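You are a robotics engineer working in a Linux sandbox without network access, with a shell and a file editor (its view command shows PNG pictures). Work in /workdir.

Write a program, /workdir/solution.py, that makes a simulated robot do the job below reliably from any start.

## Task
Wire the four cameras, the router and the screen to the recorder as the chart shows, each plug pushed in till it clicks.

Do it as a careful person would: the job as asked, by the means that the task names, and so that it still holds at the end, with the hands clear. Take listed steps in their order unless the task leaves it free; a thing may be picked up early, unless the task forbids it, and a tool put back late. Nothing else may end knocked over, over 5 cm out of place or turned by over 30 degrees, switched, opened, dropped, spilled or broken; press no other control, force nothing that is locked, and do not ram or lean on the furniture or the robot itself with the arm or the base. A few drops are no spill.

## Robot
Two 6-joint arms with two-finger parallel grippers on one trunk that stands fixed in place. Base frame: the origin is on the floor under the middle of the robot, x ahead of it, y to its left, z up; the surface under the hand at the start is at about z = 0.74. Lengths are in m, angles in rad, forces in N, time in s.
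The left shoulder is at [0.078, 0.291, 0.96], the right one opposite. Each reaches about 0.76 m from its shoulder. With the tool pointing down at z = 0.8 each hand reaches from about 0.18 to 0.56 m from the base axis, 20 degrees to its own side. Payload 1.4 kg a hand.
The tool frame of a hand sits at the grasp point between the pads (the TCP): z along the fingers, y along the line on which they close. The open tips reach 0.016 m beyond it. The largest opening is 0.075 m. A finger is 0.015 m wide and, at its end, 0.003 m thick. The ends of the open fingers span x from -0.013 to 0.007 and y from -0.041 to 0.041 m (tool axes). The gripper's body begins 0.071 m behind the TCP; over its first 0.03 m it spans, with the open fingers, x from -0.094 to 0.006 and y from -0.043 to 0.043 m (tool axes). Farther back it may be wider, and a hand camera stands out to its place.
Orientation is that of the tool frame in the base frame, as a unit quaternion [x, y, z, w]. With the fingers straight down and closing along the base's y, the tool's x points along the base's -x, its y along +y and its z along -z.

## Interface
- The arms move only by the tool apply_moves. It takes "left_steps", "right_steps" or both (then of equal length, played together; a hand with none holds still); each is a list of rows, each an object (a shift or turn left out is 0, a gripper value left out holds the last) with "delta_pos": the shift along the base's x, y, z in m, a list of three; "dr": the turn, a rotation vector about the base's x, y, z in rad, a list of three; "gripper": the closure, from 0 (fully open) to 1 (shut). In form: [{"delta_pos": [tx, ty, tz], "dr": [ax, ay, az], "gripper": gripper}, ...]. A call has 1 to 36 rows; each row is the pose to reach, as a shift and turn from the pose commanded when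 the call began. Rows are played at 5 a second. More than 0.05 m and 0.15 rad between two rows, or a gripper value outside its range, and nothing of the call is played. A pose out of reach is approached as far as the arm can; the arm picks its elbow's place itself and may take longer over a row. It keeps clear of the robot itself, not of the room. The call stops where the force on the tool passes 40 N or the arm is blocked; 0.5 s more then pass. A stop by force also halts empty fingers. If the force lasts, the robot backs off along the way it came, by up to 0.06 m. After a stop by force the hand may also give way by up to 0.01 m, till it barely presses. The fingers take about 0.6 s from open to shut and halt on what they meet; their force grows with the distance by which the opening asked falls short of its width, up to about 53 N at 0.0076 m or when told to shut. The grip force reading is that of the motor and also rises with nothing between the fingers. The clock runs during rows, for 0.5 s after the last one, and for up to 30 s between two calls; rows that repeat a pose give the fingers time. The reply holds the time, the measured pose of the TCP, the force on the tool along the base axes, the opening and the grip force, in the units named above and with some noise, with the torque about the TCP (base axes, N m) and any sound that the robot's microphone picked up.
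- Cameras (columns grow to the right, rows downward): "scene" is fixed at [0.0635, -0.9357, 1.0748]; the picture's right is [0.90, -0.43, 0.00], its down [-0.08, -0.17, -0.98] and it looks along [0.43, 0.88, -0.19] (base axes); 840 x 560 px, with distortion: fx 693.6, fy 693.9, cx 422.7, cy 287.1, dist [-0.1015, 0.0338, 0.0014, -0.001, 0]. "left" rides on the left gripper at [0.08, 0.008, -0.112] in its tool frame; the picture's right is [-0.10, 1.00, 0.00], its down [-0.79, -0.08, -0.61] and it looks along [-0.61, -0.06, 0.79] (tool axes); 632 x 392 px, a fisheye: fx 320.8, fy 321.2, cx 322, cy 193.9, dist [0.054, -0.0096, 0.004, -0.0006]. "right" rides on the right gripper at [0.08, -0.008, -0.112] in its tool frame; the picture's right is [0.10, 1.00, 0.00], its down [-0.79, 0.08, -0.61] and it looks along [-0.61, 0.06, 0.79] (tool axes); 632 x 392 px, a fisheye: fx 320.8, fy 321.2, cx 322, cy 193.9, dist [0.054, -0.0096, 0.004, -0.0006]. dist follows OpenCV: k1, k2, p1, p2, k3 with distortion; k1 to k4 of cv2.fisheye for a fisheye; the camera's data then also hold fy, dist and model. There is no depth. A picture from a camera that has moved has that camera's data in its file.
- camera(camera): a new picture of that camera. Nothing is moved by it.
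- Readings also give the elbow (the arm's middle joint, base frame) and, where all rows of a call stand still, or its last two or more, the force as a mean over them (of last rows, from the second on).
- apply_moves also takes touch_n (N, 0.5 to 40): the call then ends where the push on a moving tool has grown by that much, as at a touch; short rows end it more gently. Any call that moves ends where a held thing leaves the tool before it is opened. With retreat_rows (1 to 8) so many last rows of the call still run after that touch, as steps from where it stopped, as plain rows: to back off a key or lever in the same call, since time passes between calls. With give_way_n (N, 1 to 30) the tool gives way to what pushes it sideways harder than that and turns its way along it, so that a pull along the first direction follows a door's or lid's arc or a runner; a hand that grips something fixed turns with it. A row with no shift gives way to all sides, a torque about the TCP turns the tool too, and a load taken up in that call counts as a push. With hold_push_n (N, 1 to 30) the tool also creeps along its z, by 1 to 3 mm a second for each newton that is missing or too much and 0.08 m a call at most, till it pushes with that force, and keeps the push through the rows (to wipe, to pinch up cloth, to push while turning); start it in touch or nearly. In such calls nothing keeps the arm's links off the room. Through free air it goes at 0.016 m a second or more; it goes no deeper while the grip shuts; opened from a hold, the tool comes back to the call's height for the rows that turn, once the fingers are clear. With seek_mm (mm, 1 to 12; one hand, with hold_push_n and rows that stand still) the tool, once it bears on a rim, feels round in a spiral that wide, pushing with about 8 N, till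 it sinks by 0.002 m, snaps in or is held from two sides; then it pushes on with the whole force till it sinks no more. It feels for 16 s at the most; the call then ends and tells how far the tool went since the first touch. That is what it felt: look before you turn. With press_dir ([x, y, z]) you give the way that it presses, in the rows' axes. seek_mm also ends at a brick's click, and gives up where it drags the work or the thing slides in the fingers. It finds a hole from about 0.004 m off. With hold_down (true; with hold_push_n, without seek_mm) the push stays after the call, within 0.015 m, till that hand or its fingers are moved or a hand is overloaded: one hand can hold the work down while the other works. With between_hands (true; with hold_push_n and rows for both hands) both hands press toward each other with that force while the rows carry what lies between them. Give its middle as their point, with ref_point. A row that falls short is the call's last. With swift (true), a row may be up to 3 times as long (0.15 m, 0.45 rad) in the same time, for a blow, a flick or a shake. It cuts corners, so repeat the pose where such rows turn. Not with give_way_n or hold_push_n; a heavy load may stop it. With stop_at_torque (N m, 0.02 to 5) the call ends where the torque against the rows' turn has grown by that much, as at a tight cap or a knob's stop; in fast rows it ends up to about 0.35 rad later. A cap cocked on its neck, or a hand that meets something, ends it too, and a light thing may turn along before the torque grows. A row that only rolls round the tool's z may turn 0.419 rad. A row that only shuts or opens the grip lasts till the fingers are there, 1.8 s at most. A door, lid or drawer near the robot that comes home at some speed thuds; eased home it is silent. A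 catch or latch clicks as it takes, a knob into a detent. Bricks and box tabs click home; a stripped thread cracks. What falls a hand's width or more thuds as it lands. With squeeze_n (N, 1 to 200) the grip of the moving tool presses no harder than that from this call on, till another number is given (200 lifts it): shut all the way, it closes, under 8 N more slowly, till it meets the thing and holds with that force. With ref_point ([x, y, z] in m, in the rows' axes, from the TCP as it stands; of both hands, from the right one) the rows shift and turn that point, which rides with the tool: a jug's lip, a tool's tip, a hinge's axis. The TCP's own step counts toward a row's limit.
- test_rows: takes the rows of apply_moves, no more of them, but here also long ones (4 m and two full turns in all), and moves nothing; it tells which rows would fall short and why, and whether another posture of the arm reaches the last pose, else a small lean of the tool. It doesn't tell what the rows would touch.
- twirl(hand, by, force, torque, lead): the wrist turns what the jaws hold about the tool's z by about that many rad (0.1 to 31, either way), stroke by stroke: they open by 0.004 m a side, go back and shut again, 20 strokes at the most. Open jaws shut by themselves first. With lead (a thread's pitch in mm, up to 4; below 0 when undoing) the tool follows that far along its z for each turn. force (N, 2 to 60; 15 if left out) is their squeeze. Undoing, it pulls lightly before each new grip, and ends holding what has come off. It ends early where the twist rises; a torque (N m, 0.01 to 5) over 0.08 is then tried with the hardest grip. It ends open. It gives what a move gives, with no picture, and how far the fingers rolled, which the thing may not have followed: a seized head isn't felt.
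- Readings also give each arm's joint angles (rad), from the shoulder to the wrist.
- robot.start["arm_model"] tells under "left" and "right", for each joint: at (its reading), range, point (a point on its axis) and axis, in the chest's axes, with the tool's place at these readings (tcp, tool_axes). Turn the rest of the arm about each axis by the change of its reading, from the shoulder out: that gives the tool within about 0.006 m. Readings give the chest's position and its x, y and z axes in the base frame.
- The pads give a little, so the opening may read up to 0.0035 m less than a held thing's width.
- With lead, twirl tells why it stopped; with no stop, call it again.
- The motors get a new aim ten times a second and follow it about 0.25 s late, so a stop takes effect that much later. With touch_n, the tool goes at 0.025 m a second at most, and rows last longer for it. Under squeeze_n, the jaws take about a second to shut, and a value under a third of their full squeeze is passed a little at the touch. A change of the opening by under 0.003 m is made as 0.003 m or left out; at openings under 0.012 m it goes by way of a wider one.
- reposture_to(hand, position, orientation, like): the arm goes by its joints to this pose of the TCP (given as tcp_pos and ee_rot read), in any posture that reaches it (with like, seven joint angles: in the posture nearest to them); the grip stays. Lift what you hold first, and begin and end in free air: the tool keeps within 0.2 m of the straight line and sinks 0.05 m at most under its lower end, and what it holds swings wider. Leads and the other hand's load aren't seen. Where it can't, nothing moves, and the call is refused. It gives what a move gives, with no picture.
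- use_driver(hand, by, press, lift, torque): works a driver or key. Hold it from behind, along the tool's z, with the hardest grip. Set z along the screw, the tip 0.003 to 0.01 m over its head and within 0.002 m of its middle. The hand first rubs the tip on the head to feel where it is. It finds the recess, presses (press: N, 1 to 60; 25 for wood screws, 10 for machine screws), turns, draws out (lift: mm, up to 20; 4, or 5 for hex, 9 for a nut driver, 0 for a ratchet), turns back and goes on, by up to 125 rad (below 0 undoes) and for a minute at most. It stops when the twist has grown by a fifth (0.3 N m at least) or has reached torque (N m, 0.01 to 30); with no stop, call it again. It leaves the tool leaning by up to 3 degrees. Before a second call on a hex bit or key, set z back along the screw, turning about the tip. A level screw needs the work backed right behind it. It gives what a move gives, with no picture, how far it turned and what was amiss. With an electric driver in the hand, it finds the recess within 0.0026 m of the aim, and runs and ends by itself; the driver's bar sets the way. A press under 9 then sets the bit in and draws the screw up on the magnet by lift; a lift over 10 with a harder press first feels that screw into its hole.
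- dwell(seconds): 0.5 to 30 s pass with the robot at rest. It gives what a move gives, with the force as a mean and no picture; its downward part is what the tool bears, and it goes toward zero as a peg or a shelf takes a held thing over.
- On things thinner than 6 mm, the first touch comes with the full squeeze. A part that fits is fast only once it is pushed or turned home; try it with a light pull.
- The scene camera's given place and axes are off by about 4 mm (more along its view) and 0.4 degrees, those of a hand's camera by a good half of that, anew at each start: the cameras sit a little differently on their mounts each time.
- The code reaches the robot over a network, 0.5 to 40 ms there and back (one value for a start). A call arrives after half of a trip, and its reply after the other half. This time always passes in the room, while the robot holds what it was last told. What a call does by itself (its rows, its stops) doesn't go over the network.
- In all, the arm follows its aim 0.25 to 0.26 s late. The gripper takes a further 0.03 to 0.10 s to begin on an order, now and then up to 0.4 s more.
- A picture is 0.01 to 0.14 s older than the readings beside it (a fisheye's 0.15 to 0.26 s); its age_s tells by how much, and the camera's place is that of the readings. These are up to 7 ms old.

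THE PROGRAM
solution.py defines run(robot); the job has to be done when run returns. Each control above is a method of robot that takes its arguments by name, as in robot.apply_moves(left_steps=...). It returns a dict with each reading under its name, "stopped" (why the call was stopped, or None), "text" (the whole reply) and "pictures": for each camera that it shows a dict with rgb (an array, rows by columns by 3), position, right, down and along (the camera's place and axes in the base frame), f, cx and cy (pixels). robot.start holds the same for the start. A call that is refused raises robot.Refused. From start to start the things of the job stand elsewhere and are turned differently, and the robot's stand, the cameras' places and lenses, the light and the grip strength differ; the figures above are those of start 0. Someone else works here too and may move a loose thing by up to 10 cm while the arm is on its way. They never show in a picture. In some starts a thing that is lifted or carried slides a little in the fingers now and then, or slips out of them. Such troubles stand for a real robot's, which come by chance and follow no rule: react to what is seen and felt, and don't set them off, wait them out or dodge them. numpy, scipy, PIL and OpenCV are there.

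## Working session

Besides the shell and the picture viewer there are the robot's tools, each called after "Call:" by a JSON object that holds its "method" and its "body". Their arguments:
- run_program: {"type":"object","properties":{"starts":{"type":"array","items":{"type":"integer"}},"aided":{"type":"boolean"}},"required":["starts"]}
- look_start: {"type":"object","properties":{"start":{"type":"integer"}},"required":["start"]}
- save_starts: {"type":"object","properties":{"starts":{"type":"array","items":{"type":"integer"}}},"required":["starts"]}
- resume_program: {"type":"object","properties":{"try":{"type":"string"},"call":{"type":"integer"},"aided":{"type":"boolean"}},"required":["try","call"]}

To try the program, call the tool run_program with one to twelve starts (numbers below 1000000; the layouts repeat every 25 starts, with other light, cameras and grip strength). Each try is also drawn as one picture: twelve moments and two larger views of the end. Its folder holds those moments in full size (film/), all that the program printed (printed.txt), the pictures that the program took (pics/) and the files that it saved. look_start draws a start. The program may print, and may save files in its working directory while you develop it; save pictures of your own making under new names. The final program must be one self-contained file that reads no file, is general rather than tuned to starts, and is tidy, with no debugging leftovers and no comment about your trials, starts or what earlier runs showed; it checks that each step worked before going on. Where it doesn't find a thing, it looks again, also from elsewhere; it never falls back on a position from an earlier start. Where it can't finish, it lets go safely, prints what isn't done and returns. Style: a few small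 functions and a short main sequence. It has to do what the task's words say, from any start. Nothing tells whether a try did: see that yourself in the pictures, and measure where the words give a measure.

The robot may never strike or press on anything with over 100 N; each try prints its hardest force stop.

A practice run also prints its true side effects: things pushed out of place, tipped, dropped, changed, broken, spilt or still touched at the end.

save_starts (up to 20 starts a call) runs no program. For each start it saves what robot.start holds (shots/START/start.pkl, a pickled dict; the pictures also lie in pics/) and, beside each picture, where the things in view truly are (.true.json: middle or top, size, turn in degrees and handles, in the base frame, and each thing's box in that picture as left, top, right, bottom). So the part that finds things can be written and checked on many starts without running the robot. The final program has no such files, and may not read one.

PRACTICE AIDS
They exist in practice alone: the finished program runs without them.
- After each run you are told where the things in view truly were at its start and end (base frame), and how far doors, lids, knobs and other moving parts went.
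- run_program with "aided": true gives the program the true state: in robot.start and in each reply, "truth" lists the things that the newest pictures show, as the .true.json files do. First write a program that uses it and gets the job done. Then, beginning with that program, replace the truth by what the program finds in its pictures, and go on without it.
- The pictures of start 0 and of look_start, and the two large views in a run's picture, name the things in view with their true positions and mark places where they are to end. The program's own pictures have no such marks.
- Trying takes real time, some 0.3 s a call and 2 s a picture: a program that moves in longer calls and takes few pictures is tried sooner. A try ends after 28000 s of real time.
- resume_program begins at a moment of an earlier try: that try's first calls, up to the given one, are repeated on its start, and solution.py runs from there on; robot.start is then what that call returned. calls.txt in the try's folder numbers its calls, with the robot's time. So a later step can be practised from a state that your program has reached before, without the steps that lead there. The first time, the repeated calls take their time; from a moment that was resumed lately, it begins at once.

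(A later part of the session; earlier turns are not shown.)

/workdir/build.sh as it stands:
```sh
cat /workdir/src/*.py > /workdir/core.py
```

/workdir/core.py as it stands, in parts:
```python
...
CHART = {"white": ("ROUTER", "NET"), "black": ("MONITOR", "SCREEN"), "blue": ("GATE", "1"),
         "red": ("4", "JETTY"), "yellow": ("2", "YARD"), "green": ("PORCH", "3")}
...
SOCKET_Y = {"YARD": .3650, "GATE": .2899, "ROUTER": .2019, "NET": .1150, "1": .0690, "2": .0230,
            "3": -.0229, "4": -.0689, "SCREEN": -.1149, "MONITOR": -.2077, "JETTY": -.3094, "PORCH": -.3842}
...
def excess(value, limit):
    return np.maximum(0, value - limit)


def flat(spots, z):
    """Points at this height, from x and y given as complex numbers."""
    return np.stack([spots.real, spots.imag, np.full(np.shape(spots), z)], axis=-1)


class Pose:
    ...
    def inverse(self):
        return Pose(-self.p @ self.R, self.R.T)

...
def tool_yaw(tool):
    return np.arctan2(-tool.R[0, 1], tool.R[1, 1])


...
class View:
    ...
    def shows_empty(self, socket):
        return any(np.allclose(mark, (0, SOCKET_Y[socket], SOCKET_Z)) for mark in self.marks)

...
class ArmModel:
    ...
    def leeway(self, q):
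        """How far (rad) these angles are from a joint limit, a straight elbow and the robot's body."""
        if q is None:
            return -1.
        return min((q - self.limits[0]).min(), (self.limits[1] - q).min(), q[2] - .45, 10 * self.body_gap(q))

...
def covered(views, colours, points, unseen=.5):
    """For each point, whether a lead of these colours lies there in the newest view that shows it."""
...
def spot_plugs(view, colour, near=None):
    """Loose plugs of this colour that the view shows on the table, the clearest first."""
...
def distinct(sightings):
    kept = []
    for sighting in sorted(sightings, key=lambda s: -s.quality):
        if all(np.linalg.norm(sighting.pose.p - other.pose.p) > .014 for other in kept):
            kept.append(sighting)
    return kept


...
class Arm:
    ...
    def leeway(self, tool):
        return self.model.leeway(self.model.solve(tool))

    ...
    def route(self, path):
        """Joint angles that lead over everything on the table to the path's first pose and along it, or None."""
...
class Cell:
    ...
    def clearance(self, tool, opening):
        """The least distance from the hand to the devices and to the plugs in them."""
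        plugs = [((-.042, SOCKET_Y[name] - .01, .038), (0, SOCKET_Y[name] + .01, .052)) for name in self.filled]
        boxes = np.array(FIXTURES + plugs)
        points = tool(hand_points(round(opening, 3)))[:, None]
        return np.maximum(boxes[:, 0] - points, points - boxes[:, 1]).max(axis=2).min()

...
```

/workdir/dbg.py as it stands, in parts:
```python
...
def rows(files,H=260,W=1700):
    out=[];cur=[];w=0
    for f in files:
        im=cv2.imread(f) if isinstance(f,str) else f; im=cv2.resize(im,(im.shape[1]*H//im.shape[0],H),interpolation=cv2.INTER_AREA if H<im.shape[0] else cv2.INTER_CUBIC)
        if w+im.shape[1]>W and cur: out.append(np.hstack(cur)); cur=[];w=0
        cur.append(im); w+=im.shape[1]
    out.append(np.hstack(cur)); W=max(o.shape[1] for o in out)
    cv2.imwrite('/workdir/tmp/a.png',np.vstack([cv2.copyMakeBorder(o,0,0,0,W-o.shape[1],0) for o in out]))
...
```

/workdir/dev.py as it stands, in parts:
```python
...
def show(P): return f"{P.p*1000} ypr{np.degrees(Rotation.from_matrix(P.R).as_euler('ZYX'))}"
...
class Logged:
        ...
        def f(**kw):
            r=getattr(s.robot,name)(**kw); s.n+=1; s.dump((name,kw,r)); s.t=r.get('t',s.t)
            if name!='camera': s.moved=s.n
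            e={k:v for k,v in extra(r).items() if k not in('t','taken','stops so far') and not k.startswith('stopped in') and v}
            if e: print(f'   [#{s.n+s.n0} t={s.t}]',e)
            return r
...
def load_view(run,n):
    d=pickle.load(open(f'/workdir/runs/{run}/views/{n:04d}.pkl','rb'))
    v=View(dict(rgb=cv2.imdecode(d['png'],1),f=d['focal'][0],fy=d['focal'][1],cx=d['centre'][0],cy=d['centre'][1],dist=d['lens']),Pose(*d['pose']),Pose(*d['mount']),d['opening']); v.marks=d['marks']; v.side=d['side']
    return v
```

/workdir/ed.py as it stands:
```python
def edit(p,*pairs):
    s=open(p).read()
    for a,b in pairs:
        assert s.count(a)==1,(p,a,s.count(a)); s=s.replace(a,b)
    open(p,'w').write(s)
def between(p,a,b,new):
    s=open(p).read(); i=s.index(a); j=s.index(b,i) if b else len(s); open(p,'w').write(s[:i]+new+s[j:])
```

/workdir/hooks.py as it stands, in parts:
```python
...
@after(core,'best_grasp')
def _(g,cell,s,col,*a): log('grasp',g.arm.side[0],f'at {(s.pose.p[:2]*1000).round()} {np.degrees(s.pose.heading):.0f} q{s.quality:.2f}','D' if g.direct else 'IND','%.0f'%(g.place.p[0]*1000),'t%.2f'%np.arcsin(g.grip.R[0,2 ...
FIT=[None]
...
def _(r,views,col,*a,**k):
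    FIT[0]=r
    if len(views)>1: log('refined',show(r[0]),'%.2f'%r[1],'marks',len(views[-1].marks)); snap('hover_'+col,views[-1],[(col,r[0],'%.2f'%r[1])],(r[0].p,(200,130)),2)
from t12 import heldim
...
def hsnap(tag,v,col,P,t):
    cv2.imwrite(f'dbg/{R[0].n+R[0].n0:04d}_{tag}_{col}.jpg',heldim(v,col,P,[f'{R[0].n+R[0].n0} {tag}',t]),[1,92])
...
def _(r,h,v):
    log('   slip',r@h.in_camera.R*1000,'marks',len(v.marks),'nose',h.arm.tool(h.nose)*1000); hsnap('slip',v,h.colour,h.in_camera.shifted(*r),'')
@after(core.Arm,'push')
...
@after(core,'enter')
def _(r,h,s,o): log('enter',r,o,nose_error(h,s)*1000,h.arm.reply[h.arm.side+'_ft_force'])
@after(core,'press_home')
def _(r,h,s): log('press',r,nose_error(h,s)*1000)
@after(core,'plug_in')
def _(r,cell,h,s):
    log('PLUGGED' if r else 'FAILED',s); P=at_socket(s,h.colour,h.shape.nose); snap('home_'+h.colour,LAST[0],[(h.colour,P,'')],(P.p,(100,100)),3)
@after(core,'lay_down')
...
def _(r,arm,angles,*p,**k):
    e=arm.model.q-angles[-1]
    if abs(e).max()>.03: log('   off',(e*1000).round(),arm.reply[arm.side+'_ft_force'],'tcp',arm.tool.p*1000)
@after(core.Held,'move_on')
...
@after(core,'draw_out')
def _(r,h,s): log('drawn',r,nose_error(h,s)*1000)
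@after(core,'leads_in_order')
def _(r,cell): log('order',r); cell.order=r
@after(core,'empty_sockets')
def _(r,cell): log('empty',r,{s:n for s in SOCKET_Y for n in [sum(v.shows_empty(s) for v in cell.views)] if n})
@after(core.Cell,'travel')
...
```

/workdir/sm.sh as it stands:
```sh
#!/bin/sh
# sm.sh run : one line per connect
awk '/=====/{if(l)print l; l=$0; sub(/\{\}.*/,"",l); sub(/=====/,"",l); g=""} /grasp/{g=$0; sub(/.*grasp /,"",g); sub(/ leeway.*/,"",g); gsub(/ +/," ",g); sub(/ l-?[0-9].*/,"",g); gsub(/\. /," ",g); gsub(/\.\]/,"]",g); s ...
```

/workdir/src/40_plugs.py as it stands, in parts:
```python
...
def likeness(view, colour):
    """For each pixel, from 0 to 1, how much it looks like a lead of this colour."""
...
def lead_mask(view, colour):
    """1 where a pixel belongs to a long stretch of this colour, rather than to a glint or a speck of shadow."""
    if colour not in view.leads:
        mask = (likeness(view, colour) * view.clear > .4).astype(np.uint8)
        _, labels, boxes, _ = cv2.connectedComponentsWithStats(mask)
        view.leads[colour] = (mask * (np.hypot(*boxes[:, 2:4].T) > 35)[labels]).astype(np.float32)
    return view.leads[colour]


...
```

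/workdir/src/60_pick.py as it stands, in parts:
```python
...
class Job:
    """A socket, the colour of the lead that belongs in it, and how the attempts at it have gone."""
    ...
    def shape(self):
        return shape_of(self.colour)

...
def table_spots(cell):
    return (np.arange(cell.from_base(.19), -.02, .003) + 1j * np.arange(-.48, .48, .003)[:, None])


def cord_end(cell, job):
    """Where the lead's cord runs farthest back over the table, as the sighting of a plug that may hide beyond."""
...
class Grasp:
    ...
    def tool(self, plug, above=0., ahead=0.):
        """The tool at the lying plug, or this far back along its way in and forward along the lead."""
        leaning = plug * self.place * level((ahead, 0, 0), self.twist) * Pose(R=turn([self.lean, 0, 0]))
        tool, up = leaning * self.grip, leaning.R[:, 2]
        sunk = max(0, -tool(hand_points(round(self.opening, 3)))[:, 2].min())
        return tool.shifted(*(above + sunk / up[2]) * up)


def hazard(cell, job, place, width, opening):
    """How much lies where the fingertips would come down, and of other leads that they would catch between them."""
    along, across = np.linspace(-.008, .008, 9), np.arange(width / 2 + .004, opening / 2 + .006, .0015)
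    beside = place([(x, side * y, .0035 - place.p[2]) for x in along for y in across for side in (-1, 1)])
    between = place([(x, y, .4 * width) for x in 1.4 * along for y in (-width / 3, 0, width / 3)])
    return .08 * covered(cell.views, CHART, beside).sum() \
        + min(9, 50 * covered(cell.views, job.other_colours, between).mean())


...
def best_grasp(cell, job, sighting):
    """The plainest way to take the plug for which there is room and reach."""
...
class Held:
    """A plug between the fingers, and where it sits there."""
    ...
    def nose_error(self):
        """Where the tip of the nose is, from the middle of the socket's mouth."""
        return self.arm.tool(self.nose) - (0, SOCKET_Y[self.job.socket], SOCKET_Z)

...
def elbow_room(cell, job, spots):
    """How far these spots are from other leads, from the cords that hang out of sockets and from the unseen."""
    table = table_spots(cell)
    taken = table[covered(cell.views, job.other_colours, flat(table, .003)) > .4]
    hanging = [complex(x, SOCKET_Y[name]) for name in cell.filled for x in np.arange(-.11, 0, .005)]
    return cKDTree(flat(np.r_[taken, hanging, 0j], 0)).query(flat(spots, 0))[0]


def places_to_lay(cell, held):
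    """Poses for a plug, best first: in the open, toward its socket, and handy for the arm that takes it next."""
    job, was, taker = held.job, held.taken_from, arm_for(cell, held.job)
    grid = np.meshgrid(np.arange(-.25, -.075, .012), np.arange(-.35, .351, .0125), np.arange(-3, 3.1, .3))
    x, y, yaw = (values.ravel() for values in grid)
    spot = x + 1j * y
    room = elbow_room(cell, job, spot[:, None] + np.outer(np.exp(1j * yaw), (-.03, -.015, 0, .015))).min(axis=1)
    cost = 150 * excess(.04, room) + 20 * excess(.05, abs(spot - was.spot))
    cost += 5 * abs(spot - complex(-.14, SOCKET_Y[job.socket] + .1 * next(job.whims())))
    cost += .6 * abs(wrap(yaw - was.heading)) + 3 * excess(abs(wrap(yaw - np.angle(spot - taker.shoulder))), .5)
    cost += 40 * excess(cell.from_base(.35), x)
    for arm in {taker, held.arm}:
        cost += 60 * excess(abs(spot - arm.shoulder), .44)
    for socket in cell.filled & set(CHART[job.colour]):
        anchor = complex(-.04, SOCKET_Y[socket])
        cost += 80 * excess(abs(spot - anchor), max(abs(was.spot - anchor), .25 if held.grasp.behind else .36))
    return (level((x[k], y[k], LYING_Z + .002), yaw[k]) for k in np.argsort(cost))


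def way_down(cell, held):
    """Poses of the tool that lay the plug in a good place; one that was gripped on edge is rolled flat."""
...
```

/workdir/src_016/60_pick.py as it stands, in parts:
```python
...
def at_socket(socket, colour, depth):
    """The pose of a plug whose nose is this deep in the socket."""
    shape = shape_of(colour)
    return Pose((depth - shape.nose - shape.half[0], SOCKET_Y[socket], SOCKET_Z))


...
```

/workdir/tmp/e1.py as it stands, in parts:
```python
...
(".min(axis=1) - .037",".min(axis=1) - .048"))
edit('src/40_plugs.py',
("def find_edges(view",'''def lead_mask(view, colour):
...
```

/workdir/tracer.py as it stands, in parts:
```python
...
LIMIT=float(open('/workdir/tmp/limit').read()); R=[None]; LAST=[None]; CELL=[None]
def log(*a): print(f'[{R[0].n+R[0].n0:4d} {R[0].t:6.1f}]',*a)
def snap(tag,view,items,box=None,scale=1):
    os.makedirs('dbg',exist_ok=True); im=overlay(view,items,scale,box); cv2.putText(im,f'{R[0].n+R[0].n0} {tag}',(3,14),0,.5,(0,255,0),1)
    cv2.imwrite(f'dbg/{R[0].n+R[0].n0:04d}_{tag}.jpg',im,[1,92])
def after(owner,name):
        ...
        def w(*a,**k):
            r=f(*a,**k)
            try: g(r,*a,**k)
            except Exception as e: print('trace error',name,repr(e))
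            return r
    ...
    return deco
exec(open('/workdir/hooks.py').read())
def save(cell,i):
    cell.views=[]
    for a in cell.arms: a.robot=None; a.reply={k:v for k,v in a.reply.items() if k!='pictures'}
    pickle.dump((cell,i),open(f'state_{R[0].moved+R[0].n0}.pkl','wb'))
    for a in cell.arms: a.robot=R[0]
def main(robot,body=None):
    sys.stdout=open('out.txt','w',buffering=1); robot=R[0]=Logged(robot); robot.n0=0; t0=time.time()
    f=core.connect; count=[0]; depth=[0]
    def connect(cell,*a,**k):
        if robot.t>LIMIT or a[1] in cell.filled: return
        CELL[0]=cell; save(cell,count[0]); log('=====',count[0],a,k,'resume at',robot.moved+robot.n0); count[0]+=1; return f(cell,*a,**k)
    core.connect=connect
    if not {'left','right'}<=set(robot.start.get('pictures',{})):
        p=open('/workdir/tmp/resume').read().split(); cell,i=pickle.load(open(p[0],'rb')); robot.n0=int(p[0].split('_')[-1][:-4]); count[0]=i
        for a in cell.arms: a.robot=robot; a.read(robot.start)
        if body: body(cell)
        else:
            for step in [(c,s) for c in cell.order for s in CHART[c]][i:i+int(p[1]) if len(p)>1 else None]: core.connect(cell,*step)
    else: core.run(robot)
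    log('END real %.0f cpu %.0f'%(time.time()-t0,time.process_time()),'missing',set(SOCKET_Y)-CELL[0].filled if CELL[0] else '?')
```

View /workdir/tmp/a.png

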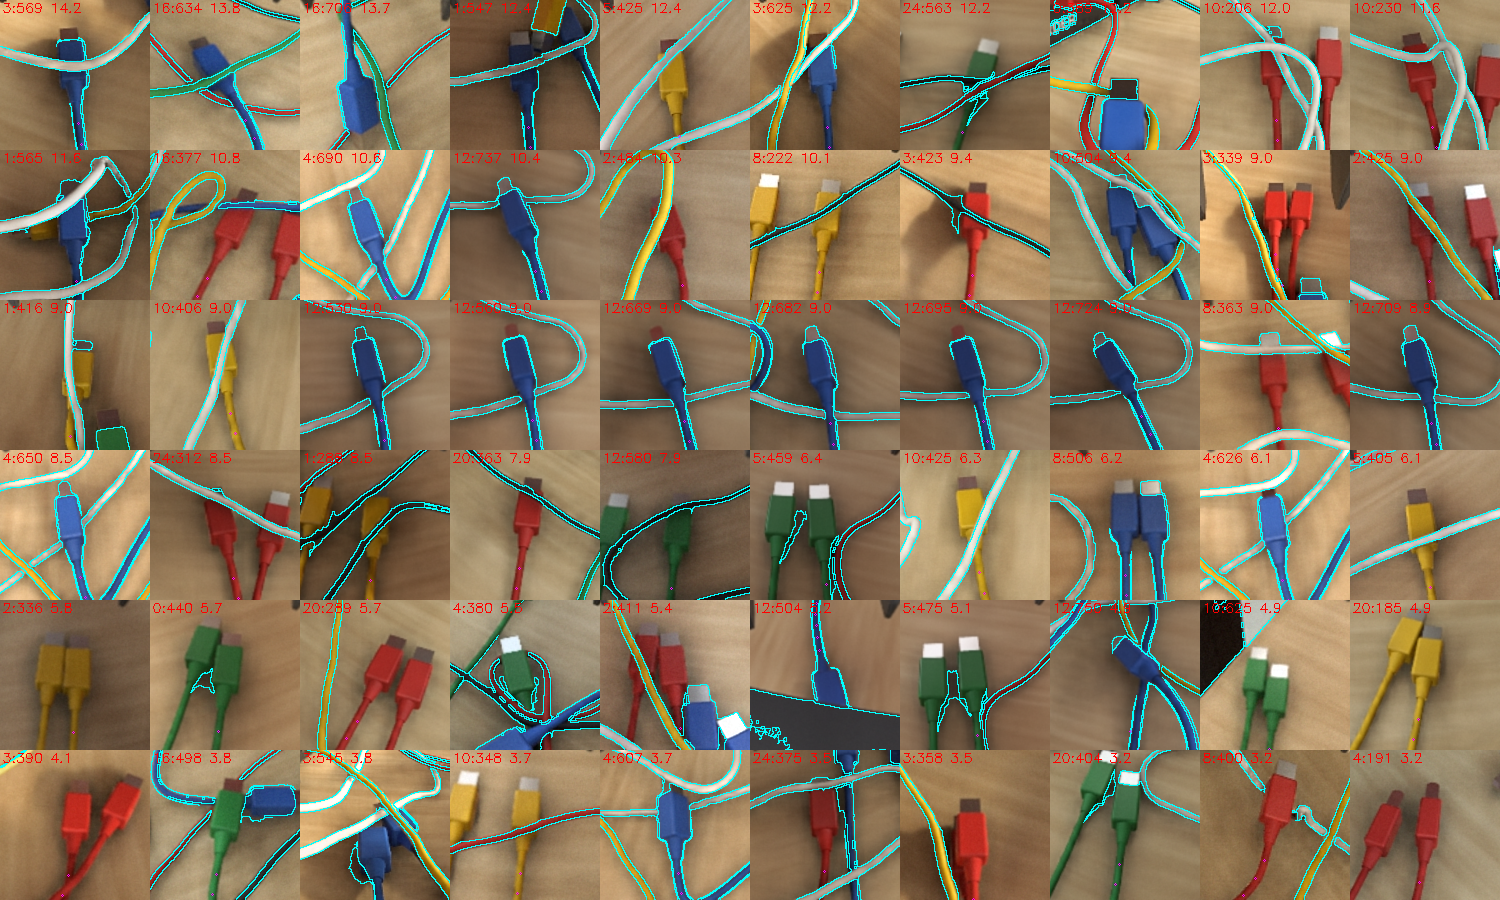

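```bash
cd /workdir && python3 - <<'E'
from ed import *
edit('src/40_plugs.py',("""        mask = (likeness(view, colour) * view.clear > .4).astype(np.uint8)
""","""        mask = (likeness(view, colour) * view.clear > .4).astype(np.uint8)
        if colour in ("white", "black"):  # the blurred rim of a blue or green lead looks grey
            mask &= cv2.dilate(likeness(view, "blue") + likeness(view, "green"), np.ones((5, 5))) < .7
        mask = cv2.morphologyEx(mask, cv2.MORPH_OPEN, np.ones((2, 2)))
"""))
E
sh build.sh; python3 t28.py 016
```

```text
238 [14.1, 12.0, 10.4, 9.0, 8.0, 6.1, 5.2, 4.3, 3.6, 2.7, 2.5, 2.3, 2.2, 2.0, 1.8, 1.6, 1.3, 1.1, 0.7, 0.6, 0.4, 0.2, 0.0, 0.0, 0.0, 0.0, 0.0, 0.0, 0.0, 0.0, 0.0, 0.0, 0.0, 0.0, 0.0, 0.0, 0.0, 0.0, 0.0, 0.0, 0.0, 0.0, 0.0, 0.0, 0.0, 0.0, 0.0, 0.0]
```

View /workdir/tmp/a.png

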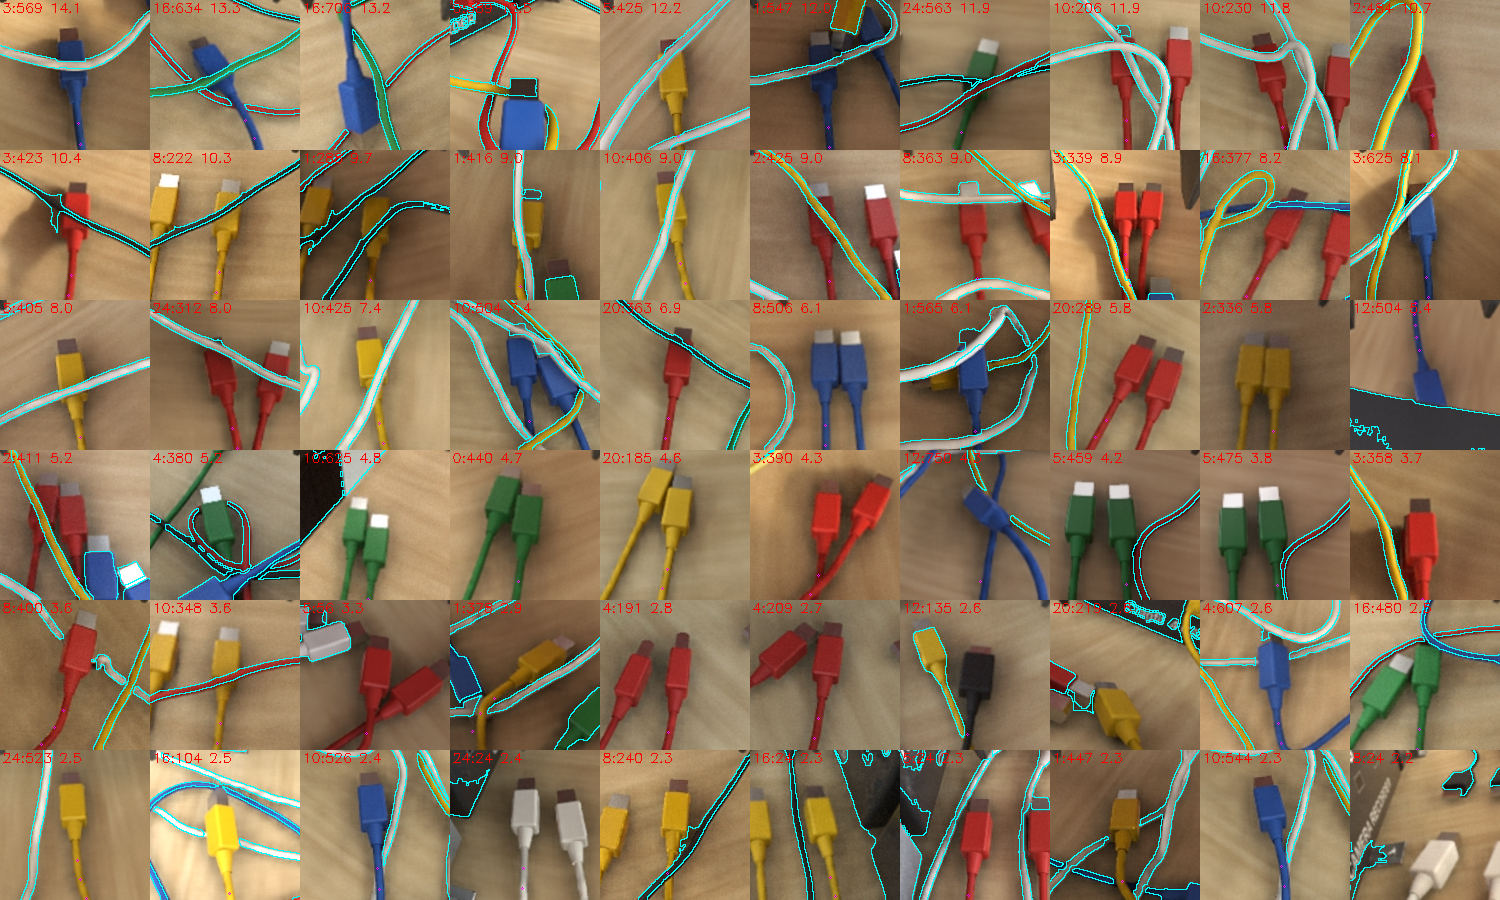

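```bash
cd /workdir && python3 - <<'E'
from ed import *
edit('src/60_pick.py',("""    between = place([(x, y, .4 * width) for x in 1.4 * along for y in (-width / 3, 0, width / 3)])
""","""    hanging = np.linspace(0, np.interp(place.p[0], (-.14, -.05), (.003, .03)) * bool(cell.filled), 3)
    between = place(list(product(1.4 * along, (-width / 3, 0, width / 3), .4 * width + hanging)))
"""))
edit('hooks.py',
("def _(g,cell,s,col,*a): log('grasp'","def _(g,cell,job,s): log('grasp'"),
("'leeway %.2f room %.3f'%(g.arm.leeway(g.tool(s.lying)),cell.clearance(g.tool(s.lying),g.opening)))","'leeway %.2f room %.3f hazard %.1f'%(g.arm.leeway(g.tool(s.lying)),cell.clearance(g.tool(s.lying),g.opening),hazard(cell,job,s.lying,2*job.shape.half[1],2*job.shape.half[1]+.012)))"),
("    if len(views)>1: log('refined'","    if r[0].p[2]>.03: log('seat',col,r[0].p*1000,'%.2f'%r[1],len(views))\n    elif len(views)>1: log('refined'"),
("def _(r,h,s,o): log('enter',r,o,nose_error(h,s)*1000","def _(r,h,o): log('enter',r,o,h.nose_error*1000"),
("def _(r,h,s): log('press',r,nose_error(h,s)*1000)","def _(r,h): log('press',r,h.nose_error*1000)"),
("def _(r,cell,h,s):\n    log('PLUGGED' if r else 'FAILED',s); P=at_socket(s,h.colour,h.shape.nose); snap('home_'+h.colour,LAST[0],[(h.colour,P,'')],(P.p,(100,100)),3)",
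 "def _(r,cell,h): log('PLUGGED' if r else 'FAILED',h.job.socket)\n@after(core,'press_again')\ndef _(r,cell,job): log('REPRESSED',job.socket,job.socket in cell.filled)"),
("hsnap('slip',v,h.colour,","hsnap('slip',v,h.job.colour,"),
("def _(r,h,s): log('drawn',r,nose_error(h,s)*1000)","def _(r,h): log('drawn',r,h.nose_error*1000)"),
("@after(core,'leads_in_order')\ndef _(r,cell): log('order',r); cell.order=r","@after(core,'jobs_in_order')\ndef _(r,cell): log('order',[j.socket for j in r]); cell.order=r"),
("@after(core,'empty_sockets')\ndef _(r,cell): log('empty',r,{s:n for s in SOCKET_Y for n in [sum(v.shows_empty(s) for v in cell.views)] if n})","@after(core,'check_seats')\ndef _(r,cell,jobs): log('doubtful',cell.begun,'open',set(SOCKET_Y)-cell.filled-cell.begun)\n@after(core,'carry')\ndef _(r,cell,h,*p):\n    if not r: log('carry failed',h.arm.side,show(p[-1]))\n@after(core,'way_down')\ndef _(r,cell,h): log('way down',r[-1].p*1000,'%.0f'%np.degrees(tool_yaw(r[-1])),'room %.0f'%(1000*elbow_room(cell,h.job,np.array(r[-1].spot))))"),
("if abs(e).max()>.03:","if abs(e).max()>.045:"))
edit('tracer.py',
("""    def connect(cell,*a,**k):
        if robot.t>LIMIT or a[1] in cell.filled: return
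        CELL[0]=cell; save(cell,count[0]); log('=====',count[0],a,k,'resume at',robot.moved+robot.n0); count[0]+=1; return f(cell,*a,**k)
""","""    core.PATIENCE=LIMIT
    def connect(cell,job):
        if robot.t>LIMIT or job.socket in cell.filled: return True
        CELL[0]=cell; save(cell,cell.order.index(job)); log('=====',count[0],(job.colour,job.socket),{},'resume at',robot.moved+robot.n0); count[0]+=1; return f(cell,job)
"""),
("for step in [(c,s) for c in cell.order for s in CHART[c]][i:i+int(p[1]) if len(p)>1 else None]: core.connect(cell,*step)","for job in cell.order[i:i+int(p[1]) if len(p)>1 else None]: core.connect(cell,job)"))
edit('sm.sh',("/PLUGGED/{l=l\" OK\"}","/PLUGGED/{l=l\" OK\"} /REPRESSED/{l=l\" re OK\"}"))
E
sh build.sh; cat > t16.py <<'E'
from dev import *
from dbg import rows
import glob
ims=[]
for run,st,n,cols in (('016_start20',20,17,('blue','green')),('016_start24',20,17,('blue','red')),('016_start1',None,375,('yellow','blue')),('016_start10',None,423,('yellow','blue'))):
  st=st or max(k for k in (int(f.split('_')[-1][:-4]) for f in glob.glob(f'runs/{run}/state*')) if k<=n)
  cell=pickle.load(open(f'runs/{run}/state_{st}.pkl','rb'))[0]
  N=[k for k in sorted(int(f[-8:-4]) for f in glob.glob(f'runs/{run}/views/*')) if k<=n]
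  cell.views=[load_view(run,k) for k in N[-(6 if n<20 else 2):]]
  sp=table_spots(cell); im=np.dstack([covered(cell.views,CHART,flat(sp,.003))*255]*3).astype(np.uint8); im=cv2.resize(im,None,fx=2,fy=2)
  px=lambda p:(int((p[0]-sp[0,0].real)/.0015),int((p[1]+.48)/.0015))
  for c in cols:
   for so in CHART[c]:
    for fp in ('','body'):
     job=Job(c,so,failed_part=fp); S=distinct([s for v in cell.views for s in spot_plugs(v,c)])
     s=min(S[:2],key=lambda s:s.pose.p[0]) if S else cord_end(cell,job); t=time.time()
     try: g=best_grasp(cell,job,s)
     except Setback as e: print(e); continue
     t1=time.time(); h=Held(job,g,s.lying,(g.place*g.grip).inverse()); w=way_down(cell,h)
     print(run,c,so,(s.pose.p[:2]*1000).round(),g.arm.side,'%.3f'%g.behind,g.tilt,g.yaw,g.lean,g.twist,'%.3f'%g.opening,g.direct,'%.1fs'%(t1-t),len(g.arm.route([g.tool(s.lying,.06),g.tool(s.lying,.025)]) or []),'lay',(w[-1].p*1000).round(),'%.0f'%np.degrees(tool_yaw(w[-1])),'%.1fs'%(time.time()-t1))
     cv2.arrowedLine(im,px(w[-1].p),px(w[-1]((-.03,0,0))),(0,0,255),1); cv2.circle(im,px(g.tool(s.lying).p),3,(0,255,0))
  ims.append(im.transpose(1,0,2)[::-1,::-1].copy())
rows(ims,260)
E
python3 t16.py
```

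```text
016_start20 blue GATE [-289.   59.] left 0.000 0.76 0 -0.35 -0.15 0.036 True 0.4s 20 lay [-180.  281.   19.] -69 0.5s
016_start20 blue GATE [-289.   59.] left 0.038 0.25 0 -0.35 0 0.022 False 1.7s 19 lay [-193.  313.   20.] -69 0.5s
016_start20 blue 1 [-289.   59.] left 0.000 0.68 0 -0.35 0 0.034 True 1.2s 19 lay [-202.  144.   19.] -86 0.5s
016_start20 blue 1 [-289.   59.] left 0.038 0.25 0 -0.35 0 0.022 False 1.2s 19 lay [-205.  178.   20.] -86 0.5s
016_start20 green PORCH [-245.   -5.] right 0.000 0.76 0 0 0 0.034 True 0.5s 16 lay [-170. -320.   19.] -52 0.6s
016_start20 green PORCH [-245.   -5.] right 0.038 0.25 0 0 0 0.022 False 0.9s 14 lay [-200. -302.   20.] -34 1.2s
016_start20 green 3 [-245.   -5.] right 0.000 0.68 0 0 0 0.034 True 1.9s 15 lay [-147.    9.   19.] 34 0.5s
016_start20 green 3 [-245.   -5.] right 0.038 0.25 0 0 0 0.022 False 2.1s 14 lay [-176.  -11.   20.] 34 1.2s
016_start24 blue GATE [-236.   82.] left 0.000 0.76 0 -0.15 0 0.034 True 0.5s 17 lay [-96.  69.  19.] -69 0.6s
016_start24 blue GATE [-236.   82.] left 0.050 0.25 0 -0.15 0 0.022 False 0.5s 15 lay [-113.  112.   20.] -69 0.6s
016_start24 blue 1 [-236.   82.] left 0.000 0.68 0 -0.15 0 0.034 True 0.8s 17 lay [-96.  69.  19.] -69 0.5s
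016_start24 blue 1 [-236.   82.] left 0.050 0.25 0 -0.15 0 0.022 False 0.7s 15 lay [-113.  112.   20.] -69 0.5s
016_start24 red 4 [-163.  147.] left 0.000 0.68 0 0 0 0.034 True 0.6s 15 lay [-96.  69.  19.] -69 0.5s
016_start24 red 4 [-163.  147.] left 0.038 0.25 0 0 0 0.022 False 0.5s 14 lay [-109.  101.   20.] -69 0.5s
016_start24 red JETTY [-163.  147.] left 0.000 0.25 0 0 0 0.034 False 0.7s 15 lay [-97.  62.  20.] 17 0.5s
016_start24 red JETTY [-163.  147.] left 0.038 0.25 0 0 0 0.022 False 0.4s 14 lay [-133.   50.   20.] 17 0.6s
016_start1 yellow 2 [-152.  117.] right 0.000 0.25 0 0 0 0.028 False 0.4s 11 lay [-85. -25.  20.] -0 0.5s
016_start1 yellow 2 [-152.  117.] right 0.062 0.25 0 0 0 0.022 False 0.3s 12 lay [-147.  -25.   20.] -0 0.5s
016_start1 yellow YARD [-152.  117.] left 0.000 0.76 0 0 0 0.028 True 0.5s 17 lay [-148.  348.   19.] 17 0.5s
016_start1 yellow YARD [-152.  117.] right 0.062 0.25 0 0 0 0.022 False 0.5s 12 lay [-196.  162.   20.] -34 0.6s
016_start1 blue GATE [-202.  124.] left 0.000 0.76 0 0 0 0.024 True 0.5s 15 lay [-158.  268.   19.] -52 0.5s
016_start1 blue GATE [-202.  124.] left 0.062 0.25 0 0 0 0.022 False 0.5s 13 lay [-194.  313.   20.] -52 0.6s
016_start1 blue 1 [-202.  124.] left 0.000 0.68 0 0 0 0.024 True 0.6s 15 lay [-148.   36.   19.] 17 0.6s
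016_start1 blue 1 [-202.  124.] left 0.062 0.25 0 0 0 0.022 False 0.5s 13 lay [-204.   18.   20.] 17 0.5s
016_start10 yellow 2 [-88. 144.] right 0.062 0.25 0 0 0 0.022 False 0.3s 12 lay [-180.  -44.   20.] 17 0.5s
016_start10 yellow 2 [-88. 144.] right 0.062 0.25 0 0 0 0.022 False 0.3s 12 lay [-180.  -44.   20.] 17 0.5s
016_start10 yellow YARD [-88. 144.] left 0.000 0.76 0 0 0 0.024 True 0.5s 14 lay [-124.  348.   19.] 17 0.5s
016_start10 yellow YARD [-88. 144.] right 0.062 0.25 0 0 0 0.022 False 0.5s 12 lay [-192.   94.   20.] -17 0.5s
016_start10 blue GATE [-232.  164.] left 0.000 0.76 0 0 0 0.034 True 0.5s 13 lay [-123.  291.   19.] -34 0.5s
016_start10 blue GATE [-232.  164.] left 0.098 0.25 0 0 0 0.022 False 0.5s 12 lay [-201.  345.   20.] -34 0.5s
016_start10 blue 1 [-232.  164.] left 0.000 0.68 0 0 0 0.034 True 0.4s 13 lay [-136.   61.   19.] 17 0.4s
016_start10 blue 1 [-232.  164.] left 0.098 0.25 0 0 0 0.022 False 0.4s 12 lay [-205.  -17.   20.] 52 0.4s
```

View /workdir/tmp/a.png

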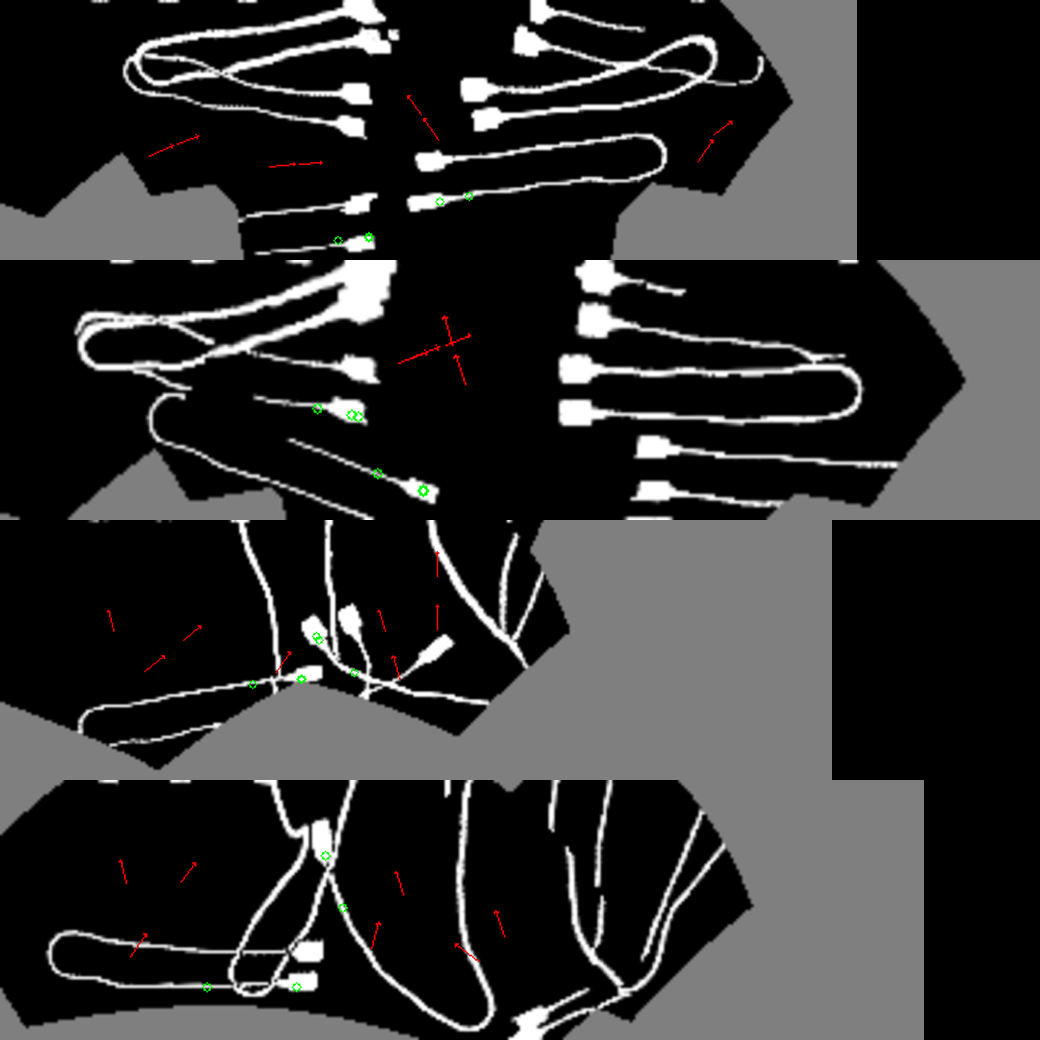

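```bash
cd /workdir && python3 - <<'E'
from ed import *
edit('src/60_pick.py',("""    cost = 150 * excess(.04, room) + 20 * excess(.05, abs(spot - was.spot))
    cost += 5 * abs""","""    cost = 150 * excess(.04, room) + 25 * excess(.05, abs(spot - was.spot)) + 4 * abs(spot - was.spot)
    cost += 3 * abs"""))
E
sh build.sh; echo 1700 > tmp/limit; cat solution.py; df -h /workdir | tail -1
```

```text
import sys; sys.path.insert(0,'/workdir')
import tracer
def run(robot): tracer.main(robot)
/dev/vda        252G  6.3G   75G   8% /
```

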